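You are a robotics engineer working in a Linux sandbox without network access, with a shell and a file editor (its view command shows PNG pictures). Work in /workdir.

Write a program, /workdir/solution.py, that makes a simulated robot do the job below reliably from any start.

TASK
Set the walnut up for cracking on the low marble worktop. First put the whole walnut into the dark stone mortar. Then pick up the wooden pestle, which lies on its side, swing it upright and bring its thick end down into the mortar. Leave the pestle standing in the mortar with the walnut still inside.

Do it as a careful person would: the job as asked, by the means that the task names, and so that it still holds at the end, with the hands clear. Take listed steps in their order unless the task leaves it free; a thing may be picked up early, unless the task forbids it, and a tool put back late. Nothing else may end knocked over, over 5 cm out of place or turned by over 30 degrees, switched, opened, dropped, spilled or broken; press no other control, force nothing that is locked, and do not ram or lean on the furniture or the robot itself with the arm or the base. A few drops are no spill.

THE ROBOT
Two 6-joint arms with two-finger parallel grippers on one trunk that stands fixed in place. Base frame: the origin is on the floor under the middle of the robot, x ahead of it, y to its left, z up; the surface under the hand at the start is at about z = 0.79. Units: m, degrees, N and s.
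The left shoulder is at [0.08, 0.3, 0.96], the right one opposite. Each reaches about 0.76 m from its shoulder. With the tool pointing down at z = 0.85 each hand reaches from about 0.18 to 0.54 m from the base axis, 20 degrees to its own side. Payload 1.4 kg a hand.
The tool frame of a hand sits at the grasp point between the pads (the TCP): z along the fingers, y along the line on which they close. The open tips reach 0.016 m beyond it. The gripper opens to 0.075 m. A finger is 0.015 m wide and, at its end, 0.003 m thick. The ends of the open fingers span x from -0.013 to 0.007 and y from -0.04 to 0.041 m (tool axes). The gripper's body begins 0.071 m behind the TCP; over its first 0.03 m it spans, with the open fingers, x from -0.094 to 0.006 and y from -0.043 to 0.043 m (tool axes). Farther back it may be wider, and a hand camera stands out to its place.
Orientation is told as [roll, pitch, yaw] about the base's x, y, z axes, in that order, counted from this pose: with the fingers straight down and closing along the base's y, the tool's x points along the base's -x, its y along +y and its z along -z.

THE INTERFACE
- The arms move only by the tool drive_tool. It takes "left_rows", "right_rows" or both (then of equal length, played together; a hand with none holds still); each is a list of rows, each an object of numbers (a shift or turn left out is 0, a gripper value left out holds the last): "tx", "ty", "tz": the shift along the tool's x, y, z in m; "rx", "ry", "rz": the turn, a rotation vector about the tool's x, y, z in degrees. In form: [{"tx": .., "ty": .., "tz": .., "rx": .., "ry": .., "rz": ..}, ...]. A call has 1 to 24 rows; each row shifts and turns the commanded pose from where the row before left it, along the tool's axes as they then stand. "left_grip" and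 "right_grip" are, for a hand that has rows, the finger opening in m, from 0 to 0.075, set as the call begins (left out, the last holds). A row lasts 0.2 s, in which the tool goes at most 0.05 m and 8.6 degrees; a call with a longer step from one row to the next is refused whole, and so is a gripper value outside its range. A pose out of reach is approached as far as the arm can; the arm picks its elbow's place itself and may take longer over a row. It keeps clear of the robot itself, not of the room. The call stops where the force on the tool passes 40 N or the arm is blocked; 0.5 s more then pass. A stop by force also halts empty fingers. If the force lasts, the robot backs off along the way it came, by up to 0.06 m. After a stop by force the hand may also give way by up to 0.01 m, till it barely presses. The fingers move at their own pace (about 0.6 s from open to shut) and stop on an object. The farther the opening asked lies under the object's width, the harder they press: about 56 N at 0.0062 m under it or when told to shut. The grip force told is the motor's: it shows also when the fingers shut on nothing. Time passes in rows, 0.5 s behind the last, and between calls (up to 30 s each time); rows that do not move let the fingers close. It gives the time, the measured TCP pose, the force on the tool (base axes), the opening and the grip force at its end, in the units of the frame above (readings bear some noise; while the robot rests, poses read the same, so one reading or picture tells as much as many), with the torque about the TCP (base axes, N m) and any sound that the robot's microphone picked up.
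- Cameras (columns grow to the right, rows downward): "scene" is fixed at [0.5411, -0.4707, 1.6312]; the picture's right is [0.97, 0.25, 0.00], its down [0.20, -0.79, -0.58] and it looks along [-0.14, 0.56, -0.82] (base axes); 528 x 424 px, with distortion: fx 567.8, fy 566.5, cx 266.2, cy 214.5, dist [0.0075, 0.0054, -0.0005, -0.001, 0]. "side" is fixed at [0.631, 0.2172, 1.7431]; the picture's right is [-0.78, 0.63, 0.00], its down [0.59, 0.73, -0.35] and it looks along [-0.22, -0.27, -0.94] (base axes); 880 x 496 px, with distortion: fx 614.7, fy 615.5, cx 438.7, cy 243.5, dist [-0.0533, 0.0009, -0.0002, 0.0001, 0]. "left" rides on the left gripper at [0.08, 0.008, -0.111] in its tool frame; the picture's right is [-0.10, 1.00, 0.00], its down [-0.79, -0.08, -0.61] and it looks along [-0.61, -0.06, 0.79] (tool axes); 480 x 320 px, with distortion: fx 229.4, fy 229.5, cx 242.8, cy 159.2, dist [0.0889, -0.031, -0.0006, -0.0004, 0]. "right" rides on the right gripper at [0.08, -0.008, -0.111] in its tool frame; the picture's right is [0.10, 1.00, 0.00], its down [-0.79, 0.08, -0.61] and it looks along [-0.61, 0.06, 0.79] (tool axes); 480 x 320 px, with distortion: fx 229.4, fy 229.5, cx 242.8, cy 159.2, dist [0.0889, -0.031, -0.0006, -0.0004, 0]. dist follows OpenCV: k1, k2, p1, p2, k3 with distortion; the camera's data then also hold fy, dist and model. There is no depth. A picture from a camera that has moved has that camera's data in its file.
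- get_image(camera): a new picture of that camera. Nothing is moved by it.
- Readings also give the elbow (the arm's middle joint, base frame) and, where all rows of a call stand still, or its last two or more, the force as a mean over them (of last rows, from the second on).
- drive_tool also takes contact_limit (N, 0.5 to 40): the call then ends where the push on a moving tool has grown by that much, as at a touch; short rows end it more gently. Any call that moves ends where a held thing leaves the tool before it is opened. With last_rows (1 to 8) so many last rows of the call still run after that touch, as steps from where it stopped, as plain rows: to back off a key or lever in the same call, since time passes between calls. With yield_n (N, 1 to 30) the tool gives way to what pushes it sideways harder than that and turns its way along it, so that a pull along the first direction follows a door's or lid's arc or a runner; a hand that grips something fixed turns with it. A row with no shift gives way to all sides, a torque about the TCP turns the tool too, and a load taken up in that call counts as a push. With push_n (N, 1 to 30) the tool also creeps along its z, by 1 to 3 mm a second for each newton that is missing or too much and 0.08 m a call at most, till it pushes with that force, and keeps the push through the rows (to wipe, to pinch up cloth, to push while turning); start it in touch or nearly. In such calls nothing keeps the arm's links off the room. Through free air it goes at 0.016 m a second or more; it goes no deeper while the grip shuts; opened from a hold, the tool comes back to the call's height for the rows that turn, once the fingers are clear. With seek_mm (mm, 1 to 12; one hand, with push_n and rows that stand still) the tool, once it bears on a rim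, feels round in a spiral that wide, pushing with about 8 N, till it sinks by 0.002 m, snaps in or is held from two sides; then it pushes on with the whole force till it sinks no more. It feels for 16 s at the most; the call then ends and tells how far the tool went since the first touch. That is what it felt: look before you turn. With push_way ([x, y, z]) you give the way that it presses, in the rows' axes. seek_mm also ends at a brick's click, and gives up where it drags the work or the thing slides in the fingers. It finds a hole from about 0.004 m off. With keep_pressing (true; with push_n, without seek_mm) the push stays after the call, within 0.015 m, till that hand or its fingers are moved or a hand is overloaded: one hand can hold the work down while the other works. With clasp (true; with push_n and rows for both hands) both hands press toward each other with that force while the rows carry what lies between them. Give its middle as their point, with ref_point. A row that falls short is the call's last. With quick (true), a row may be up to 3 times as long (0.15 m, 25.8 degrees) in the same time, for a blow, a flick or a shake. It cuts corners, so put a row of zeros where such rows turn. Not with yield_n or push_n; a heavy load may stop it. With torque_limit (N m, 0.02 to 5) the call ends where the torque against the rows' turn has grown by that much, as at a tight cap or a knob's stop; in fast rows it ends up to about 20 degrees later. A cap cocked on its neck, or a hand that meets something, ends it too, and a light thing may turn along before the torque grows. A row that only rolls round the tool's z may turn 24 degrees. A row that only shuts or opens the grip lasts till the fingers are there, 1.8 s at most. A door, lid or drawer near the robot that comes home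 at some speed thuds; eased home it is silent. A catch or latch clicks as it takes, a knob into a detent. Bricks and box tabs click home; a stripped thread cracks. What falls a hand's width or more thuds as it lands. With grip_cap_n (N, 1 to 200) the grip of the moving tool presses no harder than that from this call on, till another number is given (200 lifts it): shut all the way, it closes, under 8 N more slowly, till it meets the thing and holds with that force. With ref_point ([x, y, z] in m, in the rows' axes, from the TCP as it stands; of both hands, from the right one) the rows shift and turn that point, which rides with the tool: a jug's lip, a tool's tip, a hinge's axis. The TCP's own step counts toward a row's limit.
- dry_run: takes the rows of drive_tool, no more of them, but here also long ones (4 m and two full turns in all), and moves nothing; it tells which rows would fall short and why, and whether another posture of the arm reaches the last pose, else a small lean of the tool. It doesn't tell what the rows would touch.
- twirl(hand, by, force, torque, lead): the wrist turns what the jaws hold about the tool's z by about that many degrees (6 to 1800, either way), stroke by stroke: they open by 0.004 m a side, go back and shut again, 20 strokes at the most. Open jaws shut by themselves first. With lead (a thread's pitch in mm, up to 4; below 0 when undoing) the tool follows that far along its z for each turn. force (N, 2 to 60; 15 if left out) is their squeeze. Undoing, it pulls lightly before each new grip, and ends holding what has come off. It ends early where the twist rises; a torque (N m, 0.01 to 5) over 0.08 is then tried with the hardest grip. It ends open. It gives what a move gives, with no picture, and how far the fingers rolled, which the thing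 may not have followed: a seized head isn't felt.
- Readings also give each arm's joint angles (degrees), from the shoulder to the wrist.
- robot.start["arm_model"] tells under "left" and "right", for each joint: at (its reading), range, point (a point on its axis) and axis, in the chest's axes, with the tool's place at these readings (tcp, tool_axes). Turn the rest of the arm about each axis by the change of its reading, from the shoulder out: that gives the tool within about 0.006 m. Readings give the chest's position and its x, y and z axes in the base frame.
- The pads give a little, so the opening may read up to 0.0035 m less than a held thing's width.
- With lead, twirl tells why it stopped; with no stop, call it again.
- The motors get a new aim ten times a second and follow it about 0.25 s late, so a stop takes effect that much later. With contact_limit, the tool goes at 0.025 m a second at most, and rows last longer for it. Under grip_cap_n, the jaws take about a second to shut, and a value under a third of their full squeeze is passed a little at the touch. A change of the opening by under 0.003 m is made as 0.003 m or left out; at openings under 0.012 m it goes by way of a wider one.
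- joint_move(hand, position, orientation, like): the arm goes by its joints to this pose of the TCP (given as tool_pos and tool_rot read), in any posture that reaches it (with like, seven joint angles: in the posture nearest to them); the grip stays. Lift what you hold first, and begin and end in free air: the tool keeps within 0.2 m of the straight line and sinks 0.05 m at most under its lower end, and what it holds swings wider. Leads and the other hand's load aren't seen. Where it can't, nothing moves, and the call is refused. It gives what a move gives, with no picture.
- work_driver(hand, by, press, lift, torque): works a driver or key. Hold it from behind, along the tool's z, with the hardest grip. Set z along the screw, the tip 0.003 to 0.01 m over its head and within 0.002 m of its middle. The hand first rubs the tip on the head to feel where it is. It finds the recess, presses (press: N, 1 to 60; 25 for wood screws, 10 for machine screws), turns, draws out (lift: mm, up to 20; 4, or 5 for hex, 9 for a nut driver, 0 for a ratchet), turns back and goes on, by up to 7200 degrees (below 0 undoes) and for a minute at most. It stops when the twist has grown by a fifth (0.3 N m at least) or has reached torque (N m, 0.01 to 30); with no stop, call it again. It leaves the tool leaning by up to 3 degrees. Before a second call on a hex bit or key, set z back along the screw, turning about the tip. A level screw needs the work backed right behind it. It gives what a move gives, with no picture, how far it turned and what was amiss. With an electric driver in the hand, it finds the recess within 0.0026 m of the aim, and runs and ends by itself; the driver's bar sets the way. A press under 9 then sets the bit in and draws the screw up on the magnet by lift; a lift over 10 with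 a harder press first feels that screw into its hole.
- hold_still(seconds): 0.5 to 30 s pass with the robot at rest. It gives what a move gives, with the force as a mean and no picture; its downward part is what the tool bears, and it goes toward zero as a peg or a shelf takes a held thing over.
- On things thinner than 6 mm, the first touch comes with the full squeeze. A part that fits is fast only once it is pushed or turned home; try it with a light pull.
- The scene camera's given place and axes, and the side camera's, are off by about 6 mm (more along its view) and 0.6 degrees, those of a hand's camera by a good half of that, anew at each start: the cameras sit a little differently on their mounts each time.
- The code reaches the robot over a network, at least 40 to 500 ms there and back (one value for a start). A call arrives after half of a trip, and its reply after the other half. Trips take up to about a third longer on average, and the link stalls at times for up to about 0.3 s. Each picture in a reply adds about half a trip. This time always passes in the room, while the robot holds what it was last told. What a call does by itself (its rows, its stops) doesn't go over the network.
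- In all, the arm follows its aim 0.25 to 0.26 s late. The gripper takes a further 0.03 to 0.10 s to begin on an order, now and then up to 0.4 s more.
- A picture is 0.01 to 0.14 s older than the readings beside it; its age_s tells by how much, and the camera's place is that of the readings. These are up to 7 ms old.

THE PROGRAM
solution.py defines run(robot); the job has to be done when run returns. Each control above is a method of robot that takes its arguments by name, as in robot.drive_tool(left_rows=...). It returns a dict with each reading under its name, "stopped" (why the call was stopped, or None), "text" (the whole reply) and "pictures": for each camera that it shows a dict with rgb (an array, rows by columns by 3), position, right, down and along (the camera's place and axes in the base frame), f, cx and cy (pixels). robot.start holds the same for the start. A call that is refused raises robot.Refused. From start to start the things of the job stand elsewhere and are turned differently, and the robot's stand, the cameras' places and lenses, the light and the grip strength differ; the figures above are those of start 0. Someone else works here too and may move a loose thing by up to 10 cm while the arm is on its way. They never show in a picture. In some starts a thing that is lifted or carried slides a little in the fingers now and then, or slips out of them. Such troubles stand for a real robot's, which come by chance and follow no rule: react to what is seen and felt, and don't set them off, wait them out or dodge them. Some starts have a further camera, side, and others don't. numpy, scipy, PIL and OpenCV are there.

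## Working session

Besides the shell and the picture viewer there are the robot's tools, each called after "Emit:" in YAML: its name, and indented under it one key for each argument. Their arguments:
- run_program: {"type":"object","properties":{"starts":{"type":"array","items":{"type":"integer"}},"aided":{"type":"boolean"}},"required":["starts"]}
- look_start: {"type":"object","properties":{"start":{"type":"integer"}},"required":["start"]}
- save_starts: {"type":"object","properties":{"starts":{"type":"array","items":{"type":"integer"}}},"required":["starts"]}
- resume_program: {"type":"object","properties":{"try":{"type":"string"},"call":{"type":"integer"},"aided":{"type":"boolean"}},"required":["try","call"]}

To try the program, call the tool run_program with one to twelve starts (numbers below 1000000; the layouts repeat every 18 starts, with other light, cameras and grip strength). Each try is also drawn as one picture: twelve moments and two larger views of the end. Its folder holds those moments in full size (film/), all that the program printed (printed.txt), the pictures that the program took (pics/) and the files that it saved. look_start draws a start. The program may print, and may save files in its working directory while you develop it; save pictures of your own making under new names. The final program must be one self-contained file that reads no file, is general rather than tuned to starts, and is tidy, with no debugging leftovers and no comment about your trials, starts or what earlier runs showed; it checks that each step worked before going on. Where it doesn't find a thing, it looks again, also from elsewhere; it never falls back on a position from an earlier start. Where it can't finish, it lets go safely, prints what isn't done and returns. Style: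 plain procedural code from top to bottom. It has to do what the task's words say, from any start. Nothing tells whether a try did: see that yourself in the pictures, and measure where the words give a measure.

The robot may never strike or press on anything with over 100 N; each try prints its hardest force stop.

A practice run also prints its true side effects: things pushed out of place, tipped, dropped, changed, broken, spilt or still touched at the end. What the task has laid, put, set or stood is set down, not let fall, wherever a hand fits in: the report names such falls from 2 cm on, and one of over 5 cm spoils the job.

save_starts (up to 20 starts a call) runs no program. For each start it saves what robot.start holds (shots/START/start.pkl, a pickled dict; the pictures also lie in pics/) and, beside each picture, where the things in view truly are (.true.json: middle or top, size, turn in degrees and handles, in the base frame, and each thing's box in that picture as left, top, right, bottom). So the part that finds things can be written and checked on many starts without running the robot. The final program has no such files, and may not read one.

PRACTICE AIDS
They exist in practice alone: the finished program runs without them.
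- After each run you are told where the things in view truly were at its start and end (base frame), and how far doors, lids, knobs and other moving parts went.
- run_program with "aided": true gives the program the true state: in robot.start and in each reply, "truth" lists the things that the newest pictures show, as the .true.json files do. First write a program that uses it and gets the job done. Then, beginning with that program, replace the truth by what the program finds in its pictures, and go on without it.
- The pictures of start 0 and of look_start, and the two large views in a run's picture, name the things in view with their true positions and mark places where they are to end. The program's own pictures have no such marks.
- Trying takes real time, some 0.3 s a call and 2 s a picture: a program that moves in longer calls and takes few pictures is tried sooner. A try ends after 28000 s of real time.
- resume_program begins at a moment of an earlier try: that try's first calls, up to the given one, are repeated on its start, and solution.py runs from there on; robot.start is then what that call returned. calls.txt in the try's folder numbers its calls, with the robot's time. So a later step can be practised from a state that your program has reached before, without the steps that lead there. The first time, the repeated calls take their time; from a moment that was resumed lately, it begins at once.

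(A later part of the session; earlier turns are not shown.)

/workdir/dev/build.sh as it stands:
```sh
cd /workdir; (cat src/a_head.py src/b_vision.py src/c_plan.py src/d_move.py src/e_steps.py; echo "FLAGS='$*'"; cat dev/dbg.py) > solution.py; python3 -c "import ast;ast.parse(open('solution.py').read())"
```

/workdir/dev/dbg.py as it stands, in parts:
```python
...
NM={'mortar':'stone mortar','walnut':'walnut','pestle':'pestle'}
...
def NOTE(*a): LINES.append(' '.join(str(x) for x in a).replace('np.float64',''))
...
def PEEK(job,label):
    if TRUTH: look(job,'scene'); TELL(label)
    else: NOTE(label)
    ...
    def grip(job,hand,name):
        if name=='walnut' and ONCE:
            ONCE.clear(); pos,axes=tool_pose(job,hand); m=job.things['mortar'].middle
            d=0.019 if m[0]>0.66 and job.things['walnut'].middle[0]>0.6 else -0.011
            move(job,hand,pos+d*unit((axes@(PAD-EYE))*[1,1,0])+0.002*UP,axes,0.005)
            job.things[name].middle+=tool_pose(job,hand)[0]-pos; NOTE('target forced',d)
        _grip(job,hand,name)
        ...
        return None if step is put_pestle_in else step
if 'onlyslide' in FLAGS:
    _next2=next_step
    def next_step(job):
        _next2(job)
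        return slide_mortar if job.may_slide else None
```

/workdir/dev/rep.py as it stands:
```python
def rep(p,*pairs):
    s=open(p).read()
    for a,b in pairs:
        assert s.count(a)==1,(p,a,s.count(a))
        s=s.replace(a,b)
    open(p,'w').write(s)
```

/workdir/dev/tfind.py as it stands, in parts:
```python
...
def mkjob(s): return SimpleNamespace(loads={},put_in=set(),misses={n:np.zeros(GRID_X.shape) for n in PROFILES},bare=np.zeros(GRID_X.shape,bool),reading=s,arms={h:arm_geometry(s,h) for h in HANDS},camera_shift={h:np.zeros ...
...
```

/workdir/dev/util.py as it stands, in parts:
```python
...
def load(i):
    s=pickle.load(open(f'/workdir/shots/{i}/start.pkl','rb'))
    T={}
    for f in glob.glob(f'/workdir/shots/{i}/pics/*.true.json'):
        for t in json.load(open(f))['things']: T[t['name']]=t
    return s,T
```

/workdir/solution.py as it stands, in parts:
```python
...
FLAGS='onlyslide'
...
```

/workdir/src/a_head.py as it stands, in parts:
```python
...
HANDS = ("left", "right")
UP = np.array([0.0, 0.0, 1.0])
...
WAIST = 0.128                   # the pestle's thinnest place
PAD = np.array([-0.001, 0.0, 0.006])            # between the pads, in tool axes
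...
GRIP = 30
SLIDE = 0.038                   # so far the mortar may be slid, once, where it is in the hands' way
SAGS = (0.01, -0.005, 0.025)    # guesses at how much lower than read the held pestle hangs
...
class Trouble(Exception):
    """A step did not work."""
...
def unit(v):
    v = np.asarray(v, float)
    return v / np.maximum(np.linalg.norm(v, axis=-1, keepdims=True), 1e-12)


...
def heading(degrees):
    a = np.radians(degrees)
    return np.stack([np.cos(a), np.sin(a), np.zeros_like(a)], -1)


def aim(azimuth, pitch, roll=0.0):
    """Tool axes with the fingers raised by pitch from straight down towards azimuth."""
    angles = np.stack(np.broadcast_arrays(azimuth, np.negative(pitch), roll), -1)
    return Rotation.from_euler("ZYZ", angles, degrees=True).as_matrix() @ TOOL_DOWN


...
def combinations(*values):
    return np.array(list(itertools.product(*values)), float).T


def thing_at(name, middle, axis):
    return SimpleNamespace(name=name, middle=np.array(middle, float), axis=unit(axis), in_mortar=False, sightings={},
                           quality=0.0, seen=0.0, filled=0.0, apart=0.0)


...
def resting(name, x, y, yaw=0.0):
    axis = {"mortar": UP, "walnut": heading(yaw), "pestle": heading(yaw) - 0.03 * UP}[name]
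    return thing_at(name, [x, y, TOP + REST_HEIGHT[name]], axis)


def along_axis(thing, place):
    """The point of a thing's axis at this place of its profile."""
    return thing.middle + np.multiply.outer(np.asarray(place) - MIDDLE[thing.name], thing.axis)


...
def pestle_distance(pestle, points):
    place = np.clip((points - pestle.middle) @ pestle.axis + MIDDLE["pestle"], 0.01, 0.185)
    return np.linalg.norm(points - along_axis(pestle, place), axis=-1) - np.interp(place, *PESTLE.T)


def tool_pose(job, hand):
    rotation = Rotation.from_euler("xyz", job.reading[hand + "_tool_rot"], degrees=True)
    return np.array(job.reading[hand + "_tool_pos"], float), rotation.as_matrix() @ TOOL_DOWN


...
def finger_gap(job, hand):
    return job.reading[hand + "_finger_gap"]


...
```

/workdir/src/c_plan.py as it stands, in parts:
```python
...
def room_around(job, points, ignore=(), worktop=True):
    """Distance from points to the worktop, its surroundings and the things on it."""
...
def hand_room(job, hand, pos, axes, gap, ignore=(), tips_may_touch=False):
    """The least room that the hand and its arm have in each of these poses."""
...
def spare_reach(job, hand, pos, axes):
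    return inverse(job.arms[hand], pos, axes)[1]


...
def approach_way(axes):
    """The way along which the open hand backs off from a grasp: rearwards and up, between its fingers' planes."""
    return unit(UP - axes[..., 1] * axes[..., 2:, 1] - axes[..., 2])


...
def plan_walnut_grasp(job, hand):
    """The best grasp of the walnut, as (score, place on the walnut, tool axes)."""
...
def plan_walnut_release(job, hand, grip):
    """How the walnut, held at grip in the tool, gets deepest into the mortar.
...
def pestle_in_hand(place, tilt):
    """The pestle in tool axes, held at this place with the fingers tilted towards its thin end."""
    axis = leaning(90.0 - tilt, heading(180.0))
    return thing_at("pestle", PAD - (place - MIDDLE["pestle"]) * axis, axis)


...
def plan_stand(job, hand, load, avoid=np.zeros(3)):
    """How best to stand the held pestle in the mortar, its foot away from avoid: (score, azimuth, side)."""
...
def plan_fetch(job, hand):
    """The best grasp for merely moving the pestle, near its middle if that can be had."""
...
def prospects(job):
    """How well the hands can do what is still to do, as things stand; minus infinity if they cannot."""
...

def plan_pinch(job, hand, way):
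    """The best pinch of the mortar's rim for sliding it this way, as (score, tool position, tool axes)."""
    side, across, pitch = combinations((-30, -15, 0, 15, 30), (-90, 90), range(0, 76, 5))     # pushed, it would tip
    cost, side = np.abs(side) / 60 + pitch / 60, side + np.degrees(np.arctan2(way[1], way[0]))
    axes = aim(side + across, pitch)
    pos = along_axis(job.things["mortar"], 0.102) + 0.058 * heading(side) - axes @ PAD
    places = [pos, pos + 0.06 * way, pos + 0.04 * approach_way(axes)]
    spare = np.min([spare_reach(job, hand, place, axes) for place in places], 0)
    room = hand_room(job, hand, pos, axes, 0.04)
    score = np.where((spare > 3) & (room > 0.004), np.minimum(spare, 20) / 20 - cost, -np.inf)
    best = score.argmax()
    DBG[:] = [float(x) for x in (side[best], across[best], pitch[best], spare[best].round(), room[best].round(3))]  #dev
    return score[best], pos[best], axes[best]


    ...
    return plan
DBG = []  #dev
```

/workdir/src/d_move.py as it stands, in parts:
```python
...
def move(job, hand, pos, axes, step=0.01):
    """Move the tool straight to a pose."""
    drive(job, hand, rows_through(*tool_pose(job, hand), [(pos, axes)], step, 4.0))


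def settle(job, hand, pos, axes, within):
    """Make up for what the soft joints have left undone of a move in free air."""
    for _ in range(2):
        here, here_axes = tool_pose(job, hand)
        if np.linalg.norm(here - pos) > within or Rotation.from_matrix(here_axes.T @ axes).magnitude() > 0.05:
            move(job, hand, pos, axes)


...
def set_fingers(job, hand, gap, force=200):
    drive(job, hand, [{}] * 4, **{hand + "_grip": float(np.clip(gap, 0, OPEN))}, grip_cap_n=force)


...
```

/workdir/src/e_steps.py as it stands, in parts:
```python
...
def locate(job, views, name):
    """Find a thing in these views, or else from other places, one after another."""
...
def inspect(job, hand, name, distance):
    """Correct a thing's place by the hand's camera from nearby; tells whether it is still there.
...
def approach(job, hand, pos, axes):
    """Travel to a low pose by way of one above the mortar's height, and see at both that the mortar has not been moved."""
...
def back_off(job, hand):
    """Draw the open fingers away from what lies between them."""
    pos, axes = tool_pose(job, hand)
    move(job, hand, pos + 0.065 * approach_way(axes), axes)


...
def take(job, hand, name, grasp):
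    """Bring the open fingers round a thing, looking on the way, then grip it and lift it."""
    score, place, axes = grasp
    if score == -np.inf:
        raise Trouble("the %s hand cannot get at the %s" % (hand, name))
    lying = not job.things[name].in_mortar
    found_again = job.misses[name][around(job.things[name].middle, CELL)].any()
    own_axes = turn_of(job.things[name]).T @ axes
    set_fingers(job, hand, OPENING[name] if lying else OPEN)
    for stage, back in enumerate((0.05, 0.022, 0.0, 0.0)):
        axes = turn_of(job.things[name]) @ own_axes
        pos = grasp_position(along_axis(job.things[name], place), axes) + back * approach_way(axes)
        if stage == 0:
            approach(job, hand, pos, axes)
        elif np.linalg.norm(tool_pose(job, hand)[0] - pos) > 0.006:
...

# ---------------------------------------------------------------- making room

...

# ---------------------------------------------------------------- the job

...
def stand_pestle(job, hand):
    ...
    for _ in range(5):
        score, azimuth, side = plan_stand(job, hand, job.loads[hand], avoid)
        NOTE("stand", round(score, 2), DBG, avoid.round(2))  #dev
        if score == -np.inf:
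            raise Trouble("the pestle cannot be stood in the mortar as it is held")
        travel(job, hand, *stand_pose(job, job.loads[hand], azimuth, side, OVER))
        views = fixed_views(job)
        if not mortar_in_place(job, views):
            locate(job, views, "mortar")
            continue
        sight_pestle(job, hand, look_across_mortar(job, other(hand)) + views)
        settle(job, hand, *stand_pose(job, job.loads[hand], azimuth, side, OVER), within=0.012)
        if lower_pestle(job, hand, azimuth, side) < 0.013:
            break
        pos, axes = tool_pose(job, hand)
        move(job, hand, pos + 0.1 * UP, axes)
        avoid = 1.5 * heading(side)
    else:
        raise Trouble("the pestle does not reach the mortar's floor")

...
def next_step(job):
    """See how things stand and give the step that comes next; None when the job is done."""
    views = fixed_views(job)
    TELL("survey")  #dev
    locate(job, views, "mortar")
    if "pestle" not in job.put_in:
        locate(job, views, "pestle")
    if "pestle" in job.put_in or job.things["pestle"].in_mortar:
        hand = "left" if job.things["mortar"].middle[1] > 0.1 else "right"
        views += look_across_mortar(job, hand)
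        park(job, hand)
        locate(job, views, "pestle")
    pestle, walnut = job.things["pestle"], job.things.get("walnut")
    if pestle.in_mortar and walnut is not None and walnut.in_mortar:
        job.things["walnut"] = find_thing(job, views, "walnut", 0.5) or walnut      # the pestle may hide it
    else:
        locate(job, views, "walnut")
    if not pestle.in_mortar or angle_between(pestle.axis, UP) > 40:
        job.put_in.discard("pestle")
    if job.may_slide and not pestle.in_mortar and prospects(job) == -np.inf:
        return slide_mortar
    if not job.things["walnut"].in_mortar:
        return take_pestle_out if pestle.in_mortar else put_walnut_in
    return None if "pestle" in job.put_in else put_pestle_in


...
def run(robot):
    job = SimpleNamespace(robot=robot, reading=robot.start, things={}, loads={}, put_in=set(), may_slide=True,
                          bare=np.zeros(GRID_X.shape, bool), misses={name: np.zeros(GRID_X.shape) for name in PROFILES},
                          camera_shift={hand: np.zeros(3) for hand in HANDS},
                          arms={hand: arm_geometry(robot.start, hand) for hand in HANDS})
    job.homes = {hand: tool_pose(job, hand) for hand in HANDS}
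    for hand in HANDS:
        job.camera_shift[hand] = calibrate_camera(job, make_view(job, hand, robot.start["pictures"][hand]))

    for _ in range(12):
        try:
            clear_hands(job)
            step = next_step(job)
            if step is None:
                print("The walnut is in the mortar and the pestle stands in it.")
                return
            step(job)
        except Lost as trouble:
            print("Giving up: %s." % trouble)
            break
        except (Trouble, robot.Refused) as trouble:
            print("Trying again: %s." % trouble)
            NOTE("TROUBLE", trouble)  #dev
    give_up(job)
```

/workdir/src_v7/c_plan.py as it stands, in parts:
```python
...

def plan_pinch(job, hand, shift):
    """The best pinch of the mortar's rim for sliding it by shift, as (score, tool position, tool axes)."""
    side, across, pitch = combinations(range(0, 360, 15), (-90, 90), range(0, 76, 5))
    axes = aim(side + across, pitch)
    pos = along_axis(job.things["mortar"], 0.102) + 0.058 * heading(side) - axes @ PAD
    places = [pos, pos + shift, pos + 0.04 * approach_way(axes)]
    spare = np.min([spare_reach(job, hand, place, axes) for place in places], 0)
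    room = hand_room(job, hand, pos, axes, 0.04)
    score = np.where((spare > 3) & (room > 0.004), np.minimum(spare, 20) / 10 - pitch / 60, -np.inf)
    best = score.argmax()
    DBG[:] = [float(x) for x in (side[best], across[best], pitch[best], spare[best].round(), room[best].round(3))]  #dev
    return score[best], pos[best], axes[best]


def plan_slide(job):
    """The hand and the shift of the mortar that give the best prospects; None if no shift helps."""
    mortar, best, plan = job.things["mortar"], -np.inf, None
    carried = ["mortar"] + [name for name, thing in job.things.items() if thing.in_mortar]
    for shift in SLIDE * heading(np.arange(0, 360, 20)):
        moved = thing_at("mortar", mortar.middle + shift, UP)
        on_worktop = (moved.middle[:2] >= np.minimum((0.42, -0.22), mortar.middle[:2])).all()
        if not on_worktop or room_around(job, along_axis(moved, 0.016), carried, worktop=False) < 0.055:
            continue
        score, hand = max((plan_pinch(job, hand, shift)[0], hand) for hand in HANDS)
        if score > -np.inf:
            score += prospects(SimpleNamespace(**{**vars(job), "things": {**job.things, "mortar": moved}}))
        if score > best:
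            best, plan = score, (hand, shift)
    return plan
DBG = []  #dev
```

```bash
cd /workdir && python3 - <<'E'
import sys,re; sys.path.insert(0,'dev')
from rep import rep
def cut(path,a,b,new):
    t=open(path).read(); i=t.index(a); j=t.index(b,i); open(path,'w').write(t[:i]+new+t[j:])
rep('src/a_head.py',("SLIDE = 0.038                   # so far the mortar may be slid, once, where it is in the hands' way",
 "LEEWAY = 0.034                  # so far off its first place the mortar may be set, where it is in the hands' way"))
cut('src/c_plan.py','def plan_pinch','DBG = []  #dev','''def plan_pinch(job, hand, shift):
    """The best pinch of the mortar's leading rim for drawing it along by shift, as (score, tool position, tool axes)."""
    aside, across, pitch = combinations((-15, 0, 15), (-90, 90), range(0, 76, 5))
    side = np.degrees(np.arctan2(shift[1], shift[0])) + aside
    axes = aim(side + across, pitch)
    pos = along_axis(job.things["mortar"], 0.102) + 0.058 * heading(side) - axes @ PAD
    places = [pos, pos + shift + 0.02 * unit(shift), pos + 0.04 * approach_way(axes)]
    spare = np.min([spare_reach(job, hand, place, axes) for place in places], 0)
    room = hand_room(job, hand, pos, axes, 0.04)
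    score = np.where((spare > 3) & (room > 0.004), np.minimum(spare, 20) / 20 - (np.abs(aside) + pitch) / 60, -np.inf)
    best = score.argmax()
    DBG[:] = [float(x) for x in (side[best], across[best], pitch[best], spare[best].round(), room[best].round(3))]  #dev
    return score[best], pos[best], axes[best]


def plan_slide(job):
    """The hand and the shift that bring the mortar to the handiest spot near its first place; None if no shift helps."""
    mortar, best, plan = job.things["mortar"], -np.inf, None
    carried = ["mortar"] + [name for name, thing in job.things.items() if thing.in_mortar]
    for offset in np.vstack([np.zeros(3), LEEWAY * heading(np.arange(0, 360, 20))]):
        moved = thing_at("mortar", job.mortar_place + offset, UP)
        shift = moved.middle - mortar.middle
        track = np.linspace(along_axis(mortar, 0.016) + 0.015 * unit(shift), along_axis(moved, 0.016), 6)
        on_worktop = (moved.middle[:2] >= np.minimum((0.42, -0.22), job.mortar_place[:2])).all()
        if not on_worktop or np.linalg.norm(shift) < 0.02 or room_around(job, track, carried, worktop=False).min() < 0.052:
            continue
        score, hand = max((plan_pinch(job, hand, shift)[0], hand) for hand in HANDS)
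        if score > -np.inf:
            score += prospects(SimpleNamespace(**{**vars(job), "things": {**job.things, "mortar": moved}})) - 2 * offset.any()
        if score > best:
            best, plan = score, (hand, shift)
    return plan
''')
cut('src/e_steps.py','# ---------------------------------------------------------------- making room','# ---------------------------------------------------------------- the job','''def draw_along(job, hand, goal):
    """Draw what the fingers pinch over the worktop in short strokes, then take the strain off the soft arm."""
    aimed = tool_pose(job, hand)[0]
    way = unit(goal - aimed)
    for _ in range(int(np.linalg.norm(goal - aimed) / 0.012) + 5):
        pos, axes = tool_pose(job, hand)
        rest = (goal - pos) * [1, 1, 0]
        PEEK(job, "drag")  #dev
        if rest @ way < 0.003:
            break
        stroke = min(np.linalg.norm(rest), 0.012) * unit(rest)
        move(job, hand, pos + stroke, axes, 0.003)
        aimed = aimed + stroke
    pos, axes = tool_pose(job, hand)
    move(job, hand, pos + 0.8 * (pos - aimed), axes, 0.003)
    PEEK(job, "relaxed")  #dev


def slide_mortar(job, hand, shift):
    """Pinch the mortar's rim and slide it by shift, so that the hands can get at everything."""
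    NOTE("slide", hand, shift.round(3))  #dev
    if not inspect(job, hand, "mortar", 0.25):
        raise Trouble("the mortar is no longer where it was seen")
    score, pos, axes = plan_pinch(job, hand, shift)
    NOTE("pinch", hand, score, DBG, pos.round(4))  #dev
    if score == -np.inf:
        raise Trouble("the %s hand cannot get at the mortar's rim" % hand)
    set_fingers(job, hand, 0.04)
    approach(job, hand, pos + 0.04 * approach_way(axes), axes)
    move(job, hand, pos, axes, 0.008)
    settle(job, hand, pos, axes, within=0.005)
    set_fingers(job, hand, 0)
    try:
        if finger_gap(job, hand) < 0.003:
            raise Trouble("the %s hand missed the mortar's rim" % hand)
        draw_along(job, hand, pos + shift + 0.006 * unit(shift))
    finally:
        set_fingers(job, hand, 0.04)
        back_off(job, hand)


''')
rep('src/e_steps.py',
('''    if job.may_slide and not pestle.in_mortar and prospects(job) == -np.inf:
        return slide_mortar
''','''    if job.slides < 2 and not pestle.in_mortar and (job.blocked or prospects(job) == -np.inf):
        slide, job.blocked = plan_slide(job), False
        if slide is not None:
            job.slides += 1
            return lambda job: slide_mortar(job, *slide)
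'''),
('''    locate(job, views, "mortar")
    if "pestle" not in job.put_in:''','''    locate(job, views, "mortar")
    if job.mortar_place is None:
        job.mortar_place = job.things["mortar"].middle.copy()
    if "pestle" not in job.put_in:'''),
('''    if score == -np.inf:
        raise Trouble("the %s hand cannot get at the %s" % (hand, name))
''','''    if score == -np.inf:
        job.blocked = True
        raise Trouble("the %s hand cannot get at the %s" % (hand, name))
'''),
('things={}, loads={}, put_in=set(), may_slide=True,\n','things={}, loads={}, put_in=set(),\n                          mortar_place=None, blocked=False, slides=0,\n'))
cut('dev/dbg.py',"if 'onlyslide' in FLAGS:","        return slide_mortar if job.may_slide else None\n",'')
rep('dev/dbg.py',("        return slide_mortar if job.may_slide else None\n",'''for _f in FLAGS.split():
    if _f.startswith('home='):
        _next2=next_step; _home=eval(_f[5:])
        def next_step(job):
            job.mortar_place=np.r_[_home,.848]
            return _next2(job)
'''))
E
sh dev/build.sh short home=0.4473,-0.037
```

```text
(no output)
```

Emit:
resume_program:
  try: "032_start2"
  call: 5
  aided: true

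```text
start 2: the program ran to its end; ended at 116 s after 81 calls; force stops 0; side effects: none; picture: runs/038_start2/film.png
truly, at the start (base frame, m): walnut middle [0.612, -0.102, 0.806], turned 3.0 degrees; stone mortar middle [0.441, -0.042, 0.848], turned 165.0 degrees; pestle middle [0.55, 0.15, 0.807], turned 0.0 degrees; curtain ring middle [0.332, 0.318, 0.7], slid to 0.0 (shut 0.0, open 0.08); curtain ring middle [0.332, -0.252, 0.7], slid to 0.0 (shut 0.0, open 0.478); curtain ring middle [0.332, -0.366, 0.7], slid to 0.0 (shut 0.0, open 0.558); curtain ring middle [0.332, 0.176, 0.7], slid to 0.0 (shut 0.0, open 0.159); pecorino piece middle [0.62, -0.39, 0.825], turned -96.0 degrees; curtain ring middle [0.332, -0.455, 0.7], slid to 0.0 (shut 0.0, open 0.638); curtain ring middle [0.332, -0.14, 0.7], slid to 0.0 (shut 0.0, open 0.399); pecorino piece middle [0.62, -0.45, 0.825], turned -82.0 degrees; wooden board middle [0.65, -0.42, 0.8], turned -90.0 degrees; dry bread crust middle [0.675, -0.39, 0.825], turned -98.0 degrees; curtain ring middle [0.332, 0.055, 0.7], slid to 0.0 (shut 0.0, open 0.239); dry bread crust middle [0.675, -0.45, 0.825], turned -95.0 degrees; curtain ring middle [0.332, -0.051, 0.7], slid to 0.0 (shut 0.0, open 0.319)
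truly, at the end (base frame, m): walnut middle [0.443, -0.034, 0.836], turned 16.0 degrees; stone mortar middle [0.446, -0.035, 0.848], turned 174.0 degrees; pestle middle [0.55, 0.15, 0.807], turned 0.0 degrees; curtain ring middle [0.332, 0.318, 0.7], slid to 0.0 (shut 0.0, open 0.08); curtain ring middle [0.332, 0.176, 0.7], slid to 0.0 (shut 0.0, open 0.159); pecorino piece middle [0.62, -0.39, 0.825], turned -96.0 degrees; curtain ring middle [0.332, -0.252, 0.7], slid to 0.0 (shut 0.0, open 0.478); curtain ring middle [0.332, -0.366, 0.7], slid to 0.0 (shut 0.0, open 0.558); pecorino piece middle [0.62, -0.45, 0.825], turned -82.0 degrees; curtain ring middle [0.332, 0.055, 0.7], slid to 0.0 (shut 0.0, open 0.239); dry bread crust middle [0.675, -0.39, 0.825], turned -98.0 degrees; wooden board middle [0.65, -0.42, 0.8], turned -90.0 degrees; curtain ring middle [0.332, -0.455, 0.7], slid to 0.0 (shut 0.0, open 0.638); curtain ring middle [0.332, -0.14, 0.7], slid to 0.0 (shut 0.0, open 0.399); dry bread crust middle [0.675, -0.45, 0.825], turned -95.0 degrees
truly, parts that move: curtain ring slides from 0 (shut) to 80 (open) mm: 0 at the start, 0 to 0 on the way, 0 at the end; curtain ring slides from 0 (shut) to 478 (open) mm: 0 at the start, 0 to 0 on the way, 0 at the end; curtain ring slides from 0 (shut) to 558 (open) mm: 0 at the start, 0 to 0 on the way, 0 at the end; curtain ring slides from 0 (shut) to 159 (open) mm: 0 at the start, 0 to 0 on the way, 0 at the end; curtain ring slides from 0 (shut) to 638 (open) mm: 0 at the start, 0 to 0 on the way, 0 at the end; curtain ring slides from 0 (shut) to 399 (open) mm: 0 at the start, 0 to 0 on the way, 0 at the end; curtain ring slides from 0 (shut) to 239 (open) mm: 0 at the start, 0 to 0 on the way,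 0 at the end; curtain ring slides from 0 (shut) to 319 (open) mm: 0 at the start, 0 to 0 on the way, 0 at the end
The walnut is in the mortar and the pestle stands in it.
```

```bash
cd /workdir && grep "^slide\|^pinch\|TRUE\|TROUBLE\|^shifts" runs/038_start2/trace.txt | cut -c1-150 | sed 's/| walnut.*//'; python3 -c "print(172187%18)"; sh dev/build.sh short home=0.471,-0.015
```

```text
TRUE survey #1 mortar [0.499, -0.116, 0.848] y166.0 t0 z[0.79, 0.906] 
slide right [-0.058  0.073 -0.   ]
pinch right 0.75 [128.4528176419718, -90.0, 15.0, 22.0, 0.016] [ 0.4637 -0.0616  0.8975]
TRUE drag #7 mortar [0.505, -0.117, 0.848] y174.0 t0 z[0.79, 0.906] 
TRUE drag #8 mortar [0.505, -0.117, 0.848] y174.0 t0 z[0.79, 0.906] 
TRUE drag #9 mortar [0.503, -0.115, 0.849] y174.0 t1 z[0.789, 0.909] 
TRUE drag #10 mortar [0.5, -0.111, 0.85] y174.0 t3 z[0.788, 0.912] 
TRUE drag #11 mortar [0.494, -0.101, 0.85] y174.0 t3 z[0.788, 0.912] 
TRUE drag #12 mortar [0.488, -0.091, 0.85] y174.0 t3 z[0.788, 0.912] 
TRUE drag #13 mortar [0.48, -0.08, 0.85] y174.0 t3 z[0.788, 0.912] 
TRUE drag #14 mortar [0.47, -0.066, 0.85] y174.0 t2 z[0.788, 0.911] 
TRUE drag #15 mortar [0.462, -0.057, 0.849] y174.0 t2 z[0.789, 0.91] 
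TRUE drag #16 mortar [0.453, -0.045, 0.849] y174.0 t1 z[0.789, 0.908] 
TRUE drag #17 mortar [0.445, -0.035, 0.849] y174.0 t1 z[0.789, 0.908] 
TRUE relaxed #18 mortar [0.445, -0.035, 0.848] y174.0 t0 z[0.79, 0.907] 
TRUE survey #20 mortar [0.445, -0.036, 0.848] y174.0 t0 z[0.79, 0.906] 
TRUE at release #35 mortar [0.445, -0.036, 0.848] y174.0 t0 z[0.79, 0.906] 
TRUE survey #37 mortar [0.446, -0.035, 0.848] y174.0 t0 z[0.79, 0.906] 
17
```

Emit:
resume_program:
  try: "021_start172187"
  call: 9
  aided: true

```text
start 172187: the program ran to its end; ended at 141 s after 87 calls; force stops 0; side effects: none; picture: runs/039_start172187/film.png
truly, at the start (base frame, m): walnut middle [0.595, -0.103, 0.806], turned 146.0 degrees; stone mortar middle [0.471, -0.015, 0.848], turned -74.0 degrees; pestle middle [0.55, 0.2, 0.807], turned 0.0 degrees; curtain ring middle [0.332, 0.226, 0.7], slid to 0.0 (shut 0.0, open 0.159); pecorino piece middle [0.62, -0.34, 0.825], turned -96.0 degrees; pecorino piece middle [0.62, -0.4, 0.825], turned -82.0 degrees; wooden board middle [0.65, -0.37, 0.8], turned -90.0 degrees; curtain ring middle [0.332, 0.105, 0.7], slid to 0.0 (shut 0.0, open 0.239); dry bread crust middle [0.675, -0.34, 0.825], turned -98.0 degrees; dry bread crust middle [0.675, -0.4, 0.825], turned -95.0 degrees; bowl middle [0.665, -0.65, 0.821], turned 103.0 degrees
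truly, at the end (base frame, m): walnut middle [0.484, -0.006, 0.835], turned 137.0 degrees; stone mortar middle [0.472, -0.016, 0.848], turned -92.0 degrees; pestle middle [0.55, 0.2, 0.807], turned 0.0 degrees; curtain ring middle [0.332, 0.226, 0.7], slid to 0.0 (shut 0.0, open 0.159); pecorino piece middle [0.62, -0.34, 0.825], turned -96.0 degrees; curtain ring middle [0.332, 0.105, 0.7], slid to 0.0 (shut 0.0, open 0.239); pecorino piece middle [0.62, -0.4, 0.825], turned -82.0 degrees; wooden board middle [0.65, -0.37, 0.8], turned -90.0 degrees; dry bread crust middle [0.675, -0.34, 0.825], turned -98.0 degrees; dry bread crust middle [0.675, -0.4, 0.825], turned -95.0 degrees
truly, parts that move: curtain ring slides from 0 (shut) to 159 (open) mm: 0 at the start, 0 to 0 on the way, 0 at the end; curtain ring slides from 0 (shut) to 239 (open) mm: 0 at the start, 0 to 0 on the way, 0 at the end
The walnut is in the mortar and the pestle stands in it.
```

```bash
cd /workdir && grep "^slide\|^pinch\|TRUE\|TROUBLE\|^close" runs/039_start172187/trace.txt | cut -c1-170 | sed 's/| walnut.*//' | head -24; awk '/^pinch/{p=1} p{print} /TRUE drag/{if(p)exit}' runs/039_start172187/trace.txt | grep -v "still\|travel" | cut -c1-150
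```

```text
TRUE survey #1 mortar [0.527, -0.11, 0.848] y-95.0 t0 z[0.79, 0.906] 
slide right [-0.055  0.097 -0.   ]
close #2 mortar [ 0.5349 -0.1077  0.8526] [-0.04  0.03  1.  ] q 0.94 seen 0.94 fill 0.96 apart 1.00 strain 2.1 vs truth [8. 2. 5.]
pinch right 0.6666666666666667 [119.71742927029817, -90.0, 20.0, 23.0, 0.016] [ 0.5036 -0.0588  0.8973]
TRUE drag #7 mortar [0.528, -0.114, 0.849] y-90.0 t1 z[0.789, 0.908] 
TRUE drag #8 mortar [0.527, -0.114, 0.848] y-90.0 t0 z[0.79, 0.907] 
TRUE drag #9 mortar [0.527, -0.113, 0.848] y-90.0 t0 z[0.79, 0.906] 
TRUE drag #10 mortar [0.526, -0.113, 0.848] y-91.0 t0 z[0.79, 0.906] 
TRUE drag #11 mortar [0.524, -0.11, 0.848] y-93.0 t0 z[0.79, 0.907] 
TRUE drag #12 mortar [0.518, -0.099, 0.848] y-92.0 t0 z[0.79, 0.907] 
TRUE drag #13 mortar [0.512, -0.086, 0.848] y-92.0 t0 z[0.79, 0.906] 
TRUE drag #14 mortar [0.506, -0.076, 0.848] y-93.0 t0 z[0.79, 0.906] 
TRUE drag #15 mortar [0.5, -0.066, 0.848] y-93.0 t0 z[0.79, 0.906] 
TRUE drag #16 mortar [0.494, -0.054, 0.848] y-93.0 t0 z[0.79, 0.906] 
TRUE drag #17 mortar [0.489, -0.045, 0.848] y-93.0 t0 z[0.79, 0.906] 
TRUE drag #18 mortar [0.481, -0.031, 0.848] y-93.0 t0 z[0.79, 0.906] 
TRUE drag #19 mortar [0.476, -0.023, 0.848] y-93.0 t0 z[0.79, 0.906] 
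TRUE drag #20 mortar [0.473, -0.017, 0.848] y-93.0 t0 z[0.79, 0.906] 
TRUE relaxed #21 mortar [0.472, -0.016, 0.848] y-92.0 t0 z[0.79, 0.906] 
TRUE survey #23 mortar [0.472, -0.016, 0.848] y-92.0 t0 z[0.79, 0.906] 
close #24 walnut [ 0.6022 -0.0982  0.8118] [ 0.77 -0.64  0.03] q 1.00 seen 1.00 fill 0.88 apart 1.00 strain 1.3 vs truth [7. 5. 6.]
close #34 mortar [ 0.4837 -0.0107  0.853 ] [-0.02  0.03  1.  ] q 0.64 seen 0.78 fill 0.95 apart 0.86 strain 1.9 vs truth [12.  5.  5.]
TRUE at release #39 mortar [0.472, -0.016, 0.848] y-92.0 t0 z[0.79, 0.906] 
TRUE survey #41 mortar [0.472, -0.016, 0.848] y-92.0 t0 z[0.79, 0.906] 
pinch right 0.6666666666666667 [119.71742927029817, -90.0, 20.0, 23.0, 0.016] [ 0.5036 -0.0588  0.8973]
    c5 t46 r n4 {'right_grip': 0.04, 'grip_cap_n': 200} -> [0.4744, -0.1353, 1.0042] [0.3, -19.7, 21.5] gap 0.0402 F[-1.9, -0.6, -0.7] 
    c6 t48 r n4  -> [0.4971, -0.0631, 0.9582] [-0.2, -22.4, 29.6] gap 0.0402 F[1.5, 0.1, 1.1] 
    c9 t50 r n1  -> [0.498, -0.062, 0.933] [0.1, -19.6, 29.5] gap 0.0402 F[-6.2, -3.3, -1.1] 
    c12 t53 r n5  -> [0.5054, -0.0573, 0.9012] [0.0, -20.4, 29.8] gap 0.0402 F[1.3, 0.6, 2.4] 
    c13 t54 r n4 {'right_grip': 0.0, 'grip_cap_n': 200} -> [0.5008, -0.0632, 0.9031] [-1.7, -18.8, 30.0] gap 0.0121 F[-3.1, 0.3, 3.1] 
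TRUE drag #7 mortar [0.528, -0.114, 0.849] y-90.0 t1 z[0.789, 0.908] | walnut [0.595, -0.103, 0.806] y146.0 t0 z[0.79, 0.821] | pestle [0.55, 0.2, 0.8
```

```bash
cd /workdir && cat > dev/t44.py <<'E'
import sys; sys.path.insert(0,'dev')
from tfind import *
exec(open('src/c_plan.py').read())
from multiprocessing import Pool
from collections import Counter
s,T=load(0); job=mkjob(s)
L=[{n:np.array(load(i)[1][NM[n]]['centre'][:2]) for n in NM} for i in range(18)]
def one(k):
    rng=np.random.default_rng(k+5000); P=dict(L[k%18]); n=('mortar','walnut','pestle')[(k//18)%3]
    job.mortar_place=resting('mortar',*P['mortar']).middle
    P[n]=P[n]+rng.uniform(.05,.1)*heading(rng.uniform(0,360))[:2]
    job.things={m:resting(m,*P[m]) for m in P}
    if np.linalg.norm(P['mortar']-P['walnut'])<.085 or pestle_distance(job.things['pestle'],job.things['mortar'].middle*[1,1,0]+[0,0,.806])<.07: return None
    if P['mortar'][0]<.38 or P['walnut'][0]<.35: return None
    if prospects(job)>-np.inf: return n,'ok'
    why=''.join(c for c,ok in (('G',any(plan_walnut_grasp(job,h)[0]>-np.inf for h in HANDS)),('R',any(plan_walnut_release(job,h,PAD)[0]<np.inf for h in HANDS)),('F',any(plan_fetch(job,h)[0]>-np.inf for h in HANDS)),('S',any(plan_stand(job,h,pestle_in_hand(WAIST,0))[0]>-np.inf for h in HANDS))) if not ok)
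    p=plan_slide(job)
    return n,'slide' if p else 'stuck',why,k%18,P['mortar'].round(3),P['walnut'].round(3),P['pestle'].round(3),p and (p[0],p[1].round(3)[:2])
if __name__=='__main__':
    R=[r for r in Pool(2).map(one,range(18*3*int(sys.argv[1])),2) if r]
    for k,v in sorted(Counter(r[:2] for r in R).items()): print(k,v)
    for r in sorted(R,key=lambda r:r[:2]):
        if r[1]!='ok': print(*r)
E
time python3 dev/t44.py 8; sed -i 's/else -0.011$/else -0.015/' dev/dbg.py; sh dev/build.sh offgrip short
```

```text
('mortar', 'ok') 119
('mortar', 'slide') 3
('mortar', 'stuck') 5
('pestle', 'ok') 134
('pestle', 'slide') 1
('walnut', 'ok') 128
mortar slide G 2 [ 0.514 -0.105] [ 0.612 -0.102] [0.55 0.15] ('right', array([-0.073,  0.063]))
mortar slide G 17 [ 0.486 -0.112] [ 0.595 -0.103] [0.55 0.2 ] ('right', array([-0.015,  0.097]))
mortar slide G 2 [ 0.494 -0.081] [ 0.612 -0.102] [0.55 0.15] ('right', array([-0.053,  0.039]))
mortar stuck S 12 [ 0.793 -0.053] [ 0.643 -0.239] [0.6 0.1] None
mortar stuck S 4 [ 0.793 -0.021] [ 0.459 -0.133] [0.6 0.2] None
mortar stuck RS 4 [0.833 0.006] [ 0.459 -0.133] [0.6 0.2] None
mortar stuck S 12 [ 0.791 -0.033] [ 0.643 -0.239] [0.6 0.1] None
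mortar stuck S 4 [0.826 0.079] [ 0.459 -0.133] [0.6 0.2] None
pestle slide F 11 [ 0.685 -0.032] [ 0.644 -0.238] [0.675 0.065] ('right', array([-0.006, -0.033]))
real	3m1.082s
user	5m30.901s
sys	0m25.796s
```

Emit:
run_program:
  starts: [3,14,6]

```text
start 3: the program ran to its end; ended at 49 s after 36 calls; force stops 0; side effects: none; picture: runs/040_start3/film.png
truly, at the start (base frame, m): walnut middle [0.405, -0.116, 0.806], turned 111.0 degrees; stone mortar middle [0.609, -0.066, 0.848], turned -49.0 degrees; pestle middle [0.55, 0.15, 0.807], turned 0.0 degrees; curtain ring middle [0.332, -0.366, 0.7], slid to 0.0 (shut 0.0, open 0.558); curtain ring middle [0.332, 0.176, 0.7], slid to 0.0 (shut 0.0, open 0.159); pecorino piece middle [0.62, -0.39, 0.825], turned -96.0 degrees; curtain ring middle [0.332, -0.14, 0.7], slid to 0.0 (shut 0.0, open 0.399); pecorino piece middle [0.62, -0.45, 0.825], turned -82.0 degrees; wooden board middle [0.65, -0.42, 0.8], turned -90.0 degrees; dry bread crust middle [0.675, -0.39, 0.825], turned -98.0 degrees; curtain ring middle [0.332, 0.055, 0.7], slid to 0.0 (shut 0.0, open 0.239); dry bread crust middle [0.675, -0.45, 0.825], turned -95.0 degrees; curtain ring middle [0.332, -0.051, 0.7], slid to 0.0 (shut 0.0, open 0.319); curtain ring middle [0.332, -0.699, 0.7], slid to 0.0 (shut 0.0, open 0.797)
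truly, at the end (base frame, m): walnut middle [0.625, -0.063, 0.835], turned 109.0 degrees; stone mortar middle [0.609, -0.066, 0.848], turned -49.0 degrees; pestle middle [0.55, 0.15, 0.807], turned 0.0 degrees; curtain ring middle [0.332, 0.176, 0.7], slid to 0.0 (shut 0.0, open 0.159); pecorino piece middle [0.62, -0.39, 0.825], turned -96.0 degrees; curtain ring middle [0.332, -0.366, 0.7], slid to 0.0 (shut 0.0, open 0.558); pecorino piece middle [0.62, -0.45, 0.825], turned -82.0 degrees; curtain ring middle [0.332, -0.455, 0.7], slid to 0.0 (shut 0.0, open 0.638); dry bread crust middle [0.675, -0.39, 0.825], turned -98.0 degrees; wooden board middle [0.65, -0.42, 0.8], turned -90.0 degrees; curtain ring middle [0.332, 0.055, 0.7], slid to 0.0 (shut 0.0, open 0.239); dry bread crust middle [0.675, -0.45, 0.825], turned -95.0 degrees
truly, parts that move: curtain ring slides from 0 (shut) to 558 (open) mm: 0 at the start, 0 to 0 on the way, 0 at the end; curtain ring slides from 0 (shut) to 159 (open) mm: 0 at the start, 0 to 0 on the way, 0 at the end; curtain ring slides from 0 (shut) to 399 (open) mm: 0 at the start, 0 to 0 on the way, 0 at the end; curtain ring slides from 0 (shut) to 239 (open) mm: 0 at the start, 0 to 0 on the way, 0 at the end; curtain ring slides from 0 (shut) to 319 (open) mm: 0 at the start, 0 to 0 on the way, 0 at the end; curtain ring slides from 0 (shut) to 797 (open) mm: 0 at the start, 0 to 0 on the way, 0 at the end; curtain ring slides from 0 (shut) to 80 (open) mm: 0 at the start, 0 to 0 on the way, 0 at the end; curtain ring slides from 0 (shut) to 638 (open) mm: 0 at the start, 0 to 0 on the way, 0 at the end
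The walnut is in the mortar and the pestle stands in it.

start 14: the program ran to its end; ended at 48 s after 36 calls; force stops 0; side effects: none; picture: runs/040_start14/film.png
truly, at the start (base frame, m): walnut middle [0.464, -0.089, 0.806], turned -96.0 degrees; stone mortar middle [0.691, -0.006, 0.848], turned -163.0 degrees; pestle middle [0.6, 0.15, 0.807], turned 0.0 degrees; curtain ring middle [0.382, 0.318, 0.7], slid to 0.0 (shut 0.0, open 0.08); curtain ring middle [0.382, -0.252, 0.7], slid to 0.0 (shut 0.0, open 0.478); curtain ring middle [0.382, -0.366, 0.7], slid to 0.0 (shut 0.0, open 0.558); curtain ring middle [0.382, 0.176, 0.7], slid to 0.0 (shut 0.0, open 0.159); curtain ring middle [0.382, -0.455, 0.7], slid to 0.0 (shut 0.0, open 0.638); curtain ring middle [0.382, -0.14, 0.7], slid to 0.0 (shut 0.0, open 0.399); pecorino piece middle [0.67, -0.39, 0.825], turned -96.0 degrees; curtain ring middle [0.382, -0.544, 0.7], slid to 0.0 (shut 0.0, open 0.718); curtain ring middle [0.382, 0.055, 0.7], slid to 0.0 (shut 0.0, open 0.239); curtain ring middle [0.382, -0.051, 0.7], slid to 0.0 (shut 0.0, open 0.319); pecorino piece middle [0.67, -0.45, 0.825], turned -82.0 degrees; wooden board middle [0.7, -0.42, 0.8], turned -90.0 degrees; dry bread crust middle [0.725, -0.39, 0.825], turned -98.0 degrees
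truly, at the end (base frame, m): walnut middle [0.7, 0.01, 0.836], turned -116.0 degrees; stone mortar middle [0.691, -0.006, 0.848], turned -163.0 degrees; pestle middle [0.6, 0.15, 0.807], turned 0.0 degrees; curtain ring middle [0.382, 0.318, 0.7], slid to 0.0 (shut 0.0, open 0.08); curtain ring middle [0.382, 0.176, 0.7], slid to 0.0 (shut 0.0, open 0.159); curtain ring middle [0.382, -0.252, 0.7], slid to 0.0 (shut 0.0, open 0.478); curtain ring middle [0.382, -0.366, 0.7], slid to 0.0 (shut 0.0, open 0.558); curtain ring middle [0.382, -0.14, 0.7], slid to 0.0 (shut 0.0, open 0.399); pecorino piece middle [0.67, -0.39, 0.825], turned -96.0 degrees; curtain ring middle [0.382, 0.055, 0.7], slid to 0.0 (shut 0.0, open 0.239); pecorino piece middle [0.67, -0.45, 0.825], turned -82.0 degrees; wooden board middle [0.7, -0.42, 0.8], turned -90.0 degrees; dry bread crust middle [0.725, -0.39, 0.825], turned -98.0 degrees; curtain ring middle [0.382, -0.051, 0.7], slid to 0.0 (shut 0.0, open 0.319); dry bread crust middle [0.725, -0.45, 0.825], turned -95.0 degrees
truly, parts that move: curtain ring slides from 0 (shut) to 80 (open) mm: 0 at the start, 0 to 0 on the way, 0 at the end; curtain ring slides from 0 (shut) to 478 (open) mm: 0 at the start, 0 to 0 on the way, 0 at the end; curtain ring slides from 0 (shut) to 558 (open) mm: 0 at the start, 0 to 0 on the way, 0 at the end; curtain ring slides from 0 (shut) to 159 (open) mm: 0 at the start, 0 to 0 on the way, 0 at the end; curtain ring slides from 0 (shut) to 638 (open) mm: 0 at the start, 0 to 0 on the way, 0 at the end; curtain ring slides from 0 (shut) to 399 (open) mm: 0 at the start, 0 to 0 on the way, 0 at the end; curtain ring slides from 0 (shut) to 718 (open) mm: 0 at the start, 0 to 0 on the way, 0 at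 the end; curtain ring slides from 0 (shut) to 239 (open) mm: 0 at the start, 0 to 0 on the way, 0 at the end
The walnut is in the mortar and the pestle stands in it.

start 6: the program ran to its end; ended at 45 s after 36 calls; force stops 0; side effects: none; picture: runs/040_start6/film.png
truly, at the start (base frame, m): walnut middle [0.602, -0.191, 0.806], turned 150.0 degrees; stone mortar middle [0.645, 0.003, 0.848], turned 144.0 degrees; pestle middle [0.55, 0.2, 0.807], turned 0.0 degrees; curtain ring middle [0.332, 0.368, 0.7], slid to 0.0 (shut 0.0, open 0.08); curtain ring middle [0.332, 0.226, 0.7], slid to 0.0 (shut 0.0, open 0.159); curtain ring middle [0.332, -0.202, 0.7], slid to 0.0 (shut 0.0, open 0.478); curtain ring middle [0.332, -0.405, 0.7], slid to 0.0 (shut 0.0, open 0.638); pecorino piece middle [0.62, -0.34, 0.825], turned -96.0 degrees; pecorino piece middle [0.62, -0.4, 0.825], turned -82.0 degrees; curtain ring middle [0.332, -0.494, 0.7], slid to 0.0 (shut 0.0, open 0.718); curtain ring middle [0.332, 0.105, 0.7], slid to 0.0 (shut 0.0, open 0.239); wooden board middle [0.65, -0.37, 0.8], turned -90.0 degrees; curtain ring middle [0.332, -0.09, 0.7], slid to 0.0 (shut 0.0, open 0.399); dry bread crust middle [0.675, -0.34, 0.825], turned -98.0 degrees; dry bread crust middle [0.675, -0.4, 0.825], turned -95.0 degrees; bowl middle [0.665, -0.65, 0.821], turned 103.0 degrees
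truly, at the end (base frame, m): walnut middle [0.662, 0.001, 0.835], turned 155.0 degrees; stone mortar middle [0.645, 0.003, 0.848], turned 144.0 degrees; pestle middle [0.55, 0.2, 0.807], turned 0.0 degrees; curtain ring middle [0.332, 0.368, 0.7], slid to 0.0 (shut 0.0, open 0.08); curtain ring middle [0.332, 0.226, 0.7], slid to 0.0 (shut 0.0, open 0.159); pecorino piece middle [0.62, -0.34, 0.825], turned -96.0 degrees; pecorino piece middle [0.62, -0.4, 0.825], turned -82.0 degrees; curtain ring middle [0.332, 0.105, 0.7], slid to 0.0 (shut 0.0, open 0.239); curtain ring middle [0.332, -0.405, 0.7], slid to 0.0 (shut 0.0, open 0.638); wooden board middle [0.65, -0.37, 0.8], turned -90.0 degrees; dry bread crust middle [0.675, -0.34, 0.825], turned -98.0 degrees; dry bread crust middle [0.675, -0.4, 0.825], turned -95.0 degrees; curtain ring middle [0.332, -0.494, 0.7], slid to 0.0 (shut 0.0, open 0.718)
truly, parts that move: curtain ring slides from 0 (shut) to 80 (open) mm: 0 at the start, 0 to 0 on the way, 0 at the end; curtain ring slides from 0 (shut) to 159 (open) mm: 0 at the start, 0 to 0 on the way, 0 at the end; curtain ring slides from 0 (shut) to 478 (open) mm: 0 at the start, 0 to 0 on the way, 0 at the end; curtain ring slides from 0 (shut) to 638 (open) mm: 0 at the start, 0 to 0 on the way, 0 at the end; curtain ring slides from 0 (shut) to 718 (open) mm: 0 at the start, 0 to 0 on the way, 0 at the end; curtain ring slides from 0 (shut) to 239 (open) mm: 0 at the start, 0 to 0 on the way, 0 at the end; curtain ring slides from 0 (shut) to 399 (open) mm: 0 at the start, 0 to 0 on the way, 0 at the end; drum grater drum turns from 0 (shut) to 360 (open) degrees: 0 at the start, 0 to 0 on the way, 0 at the end
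The walnut is in the mortar and the pestle stands in it.
```

```bash
cd /workdir && for s in 3 14 6; do echo == $s; awk '/^target/{p=1} p{print} /^load/{if(p)exit}' runs/040_start$s/trace.txt | cut -c1-170; done
```

```text
== 3
target [ 0.4021 -0.1145  0.8153] [ 0.4017 -0.1159  0.8159]
    c17 t22 r n4  -> [0.3852, -0.1251, 0.8074] [0.0, 1.5, 28.3] gap 0.0651 F[5.5, 2.2, -0.6] 
target forced -0.015
    c18 t25 r n4 {'right_grip': 0.0, 'grip_cap_n': 30} -> [0.384, -0.1255, 0.8088] [0.0, 1.5, 27.9] gap 0.0322 F[0.2, -0.8, -0.1] 
    c19 t26 r n5  -> [0.3977, -0.1177, 0.8498] [0.0, -5.1, 27.8] gap 0.0322 F[-1.3, -0.8, -1.6] 
held #10 walnut [ 0.401  -0.1159  0.8419] [0.88 0.46 0.11] q 0.14 seen 0.54 fill 0.20 apart 0.53 strain 0.1 
load [-0.0035  0.      0.0079] [-1.    -0.    -0.026] -> [-0.0035  0.      0.0079] [-1.    -0.    -0.026]
== 14
target [ 0.4593 -0.098   0.8148] [ 0.4565 -0.0967  0.8114]
    c17 t22 r n4  -> [0.4512, -0.1044, 0.8074] [0.3, -0.6, 58.2] gap 0.0649 F[4.8, 4.2, -0.2] 
target forced -0.015
    c18 t25 r n4 {'right_grip': 0.0, 'grip_cap_n': 30} -> [0.445, -0.1089, 0.8079] [1.1, 0.8, 58.4] gap 0.0272 F[0.5, 0.3, 0.2] 
    c19 t27 r n5  -> [0.4574, -0.1047, 0.8472] [-1.8, -4.0, 58.3] gap 0.0272 F[-4.9, -1.8, -1.8] 
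held #10 walnut [ 0.4655 -0.0909  0.8524] [0.52 0.85 0.08] q 1.00 seen 0.41 fill 0.91 apart 1.00 strain 1.8 
load [-0.0085 -0.      0.0028] [-1.    -0.    -0.014] -> [-0.0164  0.0002 -0.0041] [-1.     0.    -0.014]
== 6
target [ 0.5949 -0.1946  0.8122] [ 0.5922 -0.1935  0.8096]
    c17 t21 r n4  -> [0.5851, -0.1966, 0.8051] [-0.1, -20.1, 11.6] gap 0.0649 F[6.8, 2.1, -0.7] 
target forced -0.015
    c18 t24 r n4 {'right_grip': 0.0, 'grip_cap_n': 30} -> [0.582, -0.1974, 0.805] [0.0, -19.8, 11.6] gap 0.0275 F[0.2, 0.1, 0.3] 
    c19 t26 r n5  -> [0.5872, -0.1949, 0.8415] [0.1, -22.9, 11.7] gap 0.0275 F[6.3, 0.6, -3.3] 
held #10 walnut [ 0.6008 -0.1921  0.8435] [0.98 0.2  0.05] q 0.92 seen 0.46 fill 0.91 apart 1.00 strain 1.3 
load [-0.0072 -0.      0.0054] [-0.941  0.     0.339] -> [-0.0136 -0.0001  0.0036] [-0.941  0.     0.339]
```

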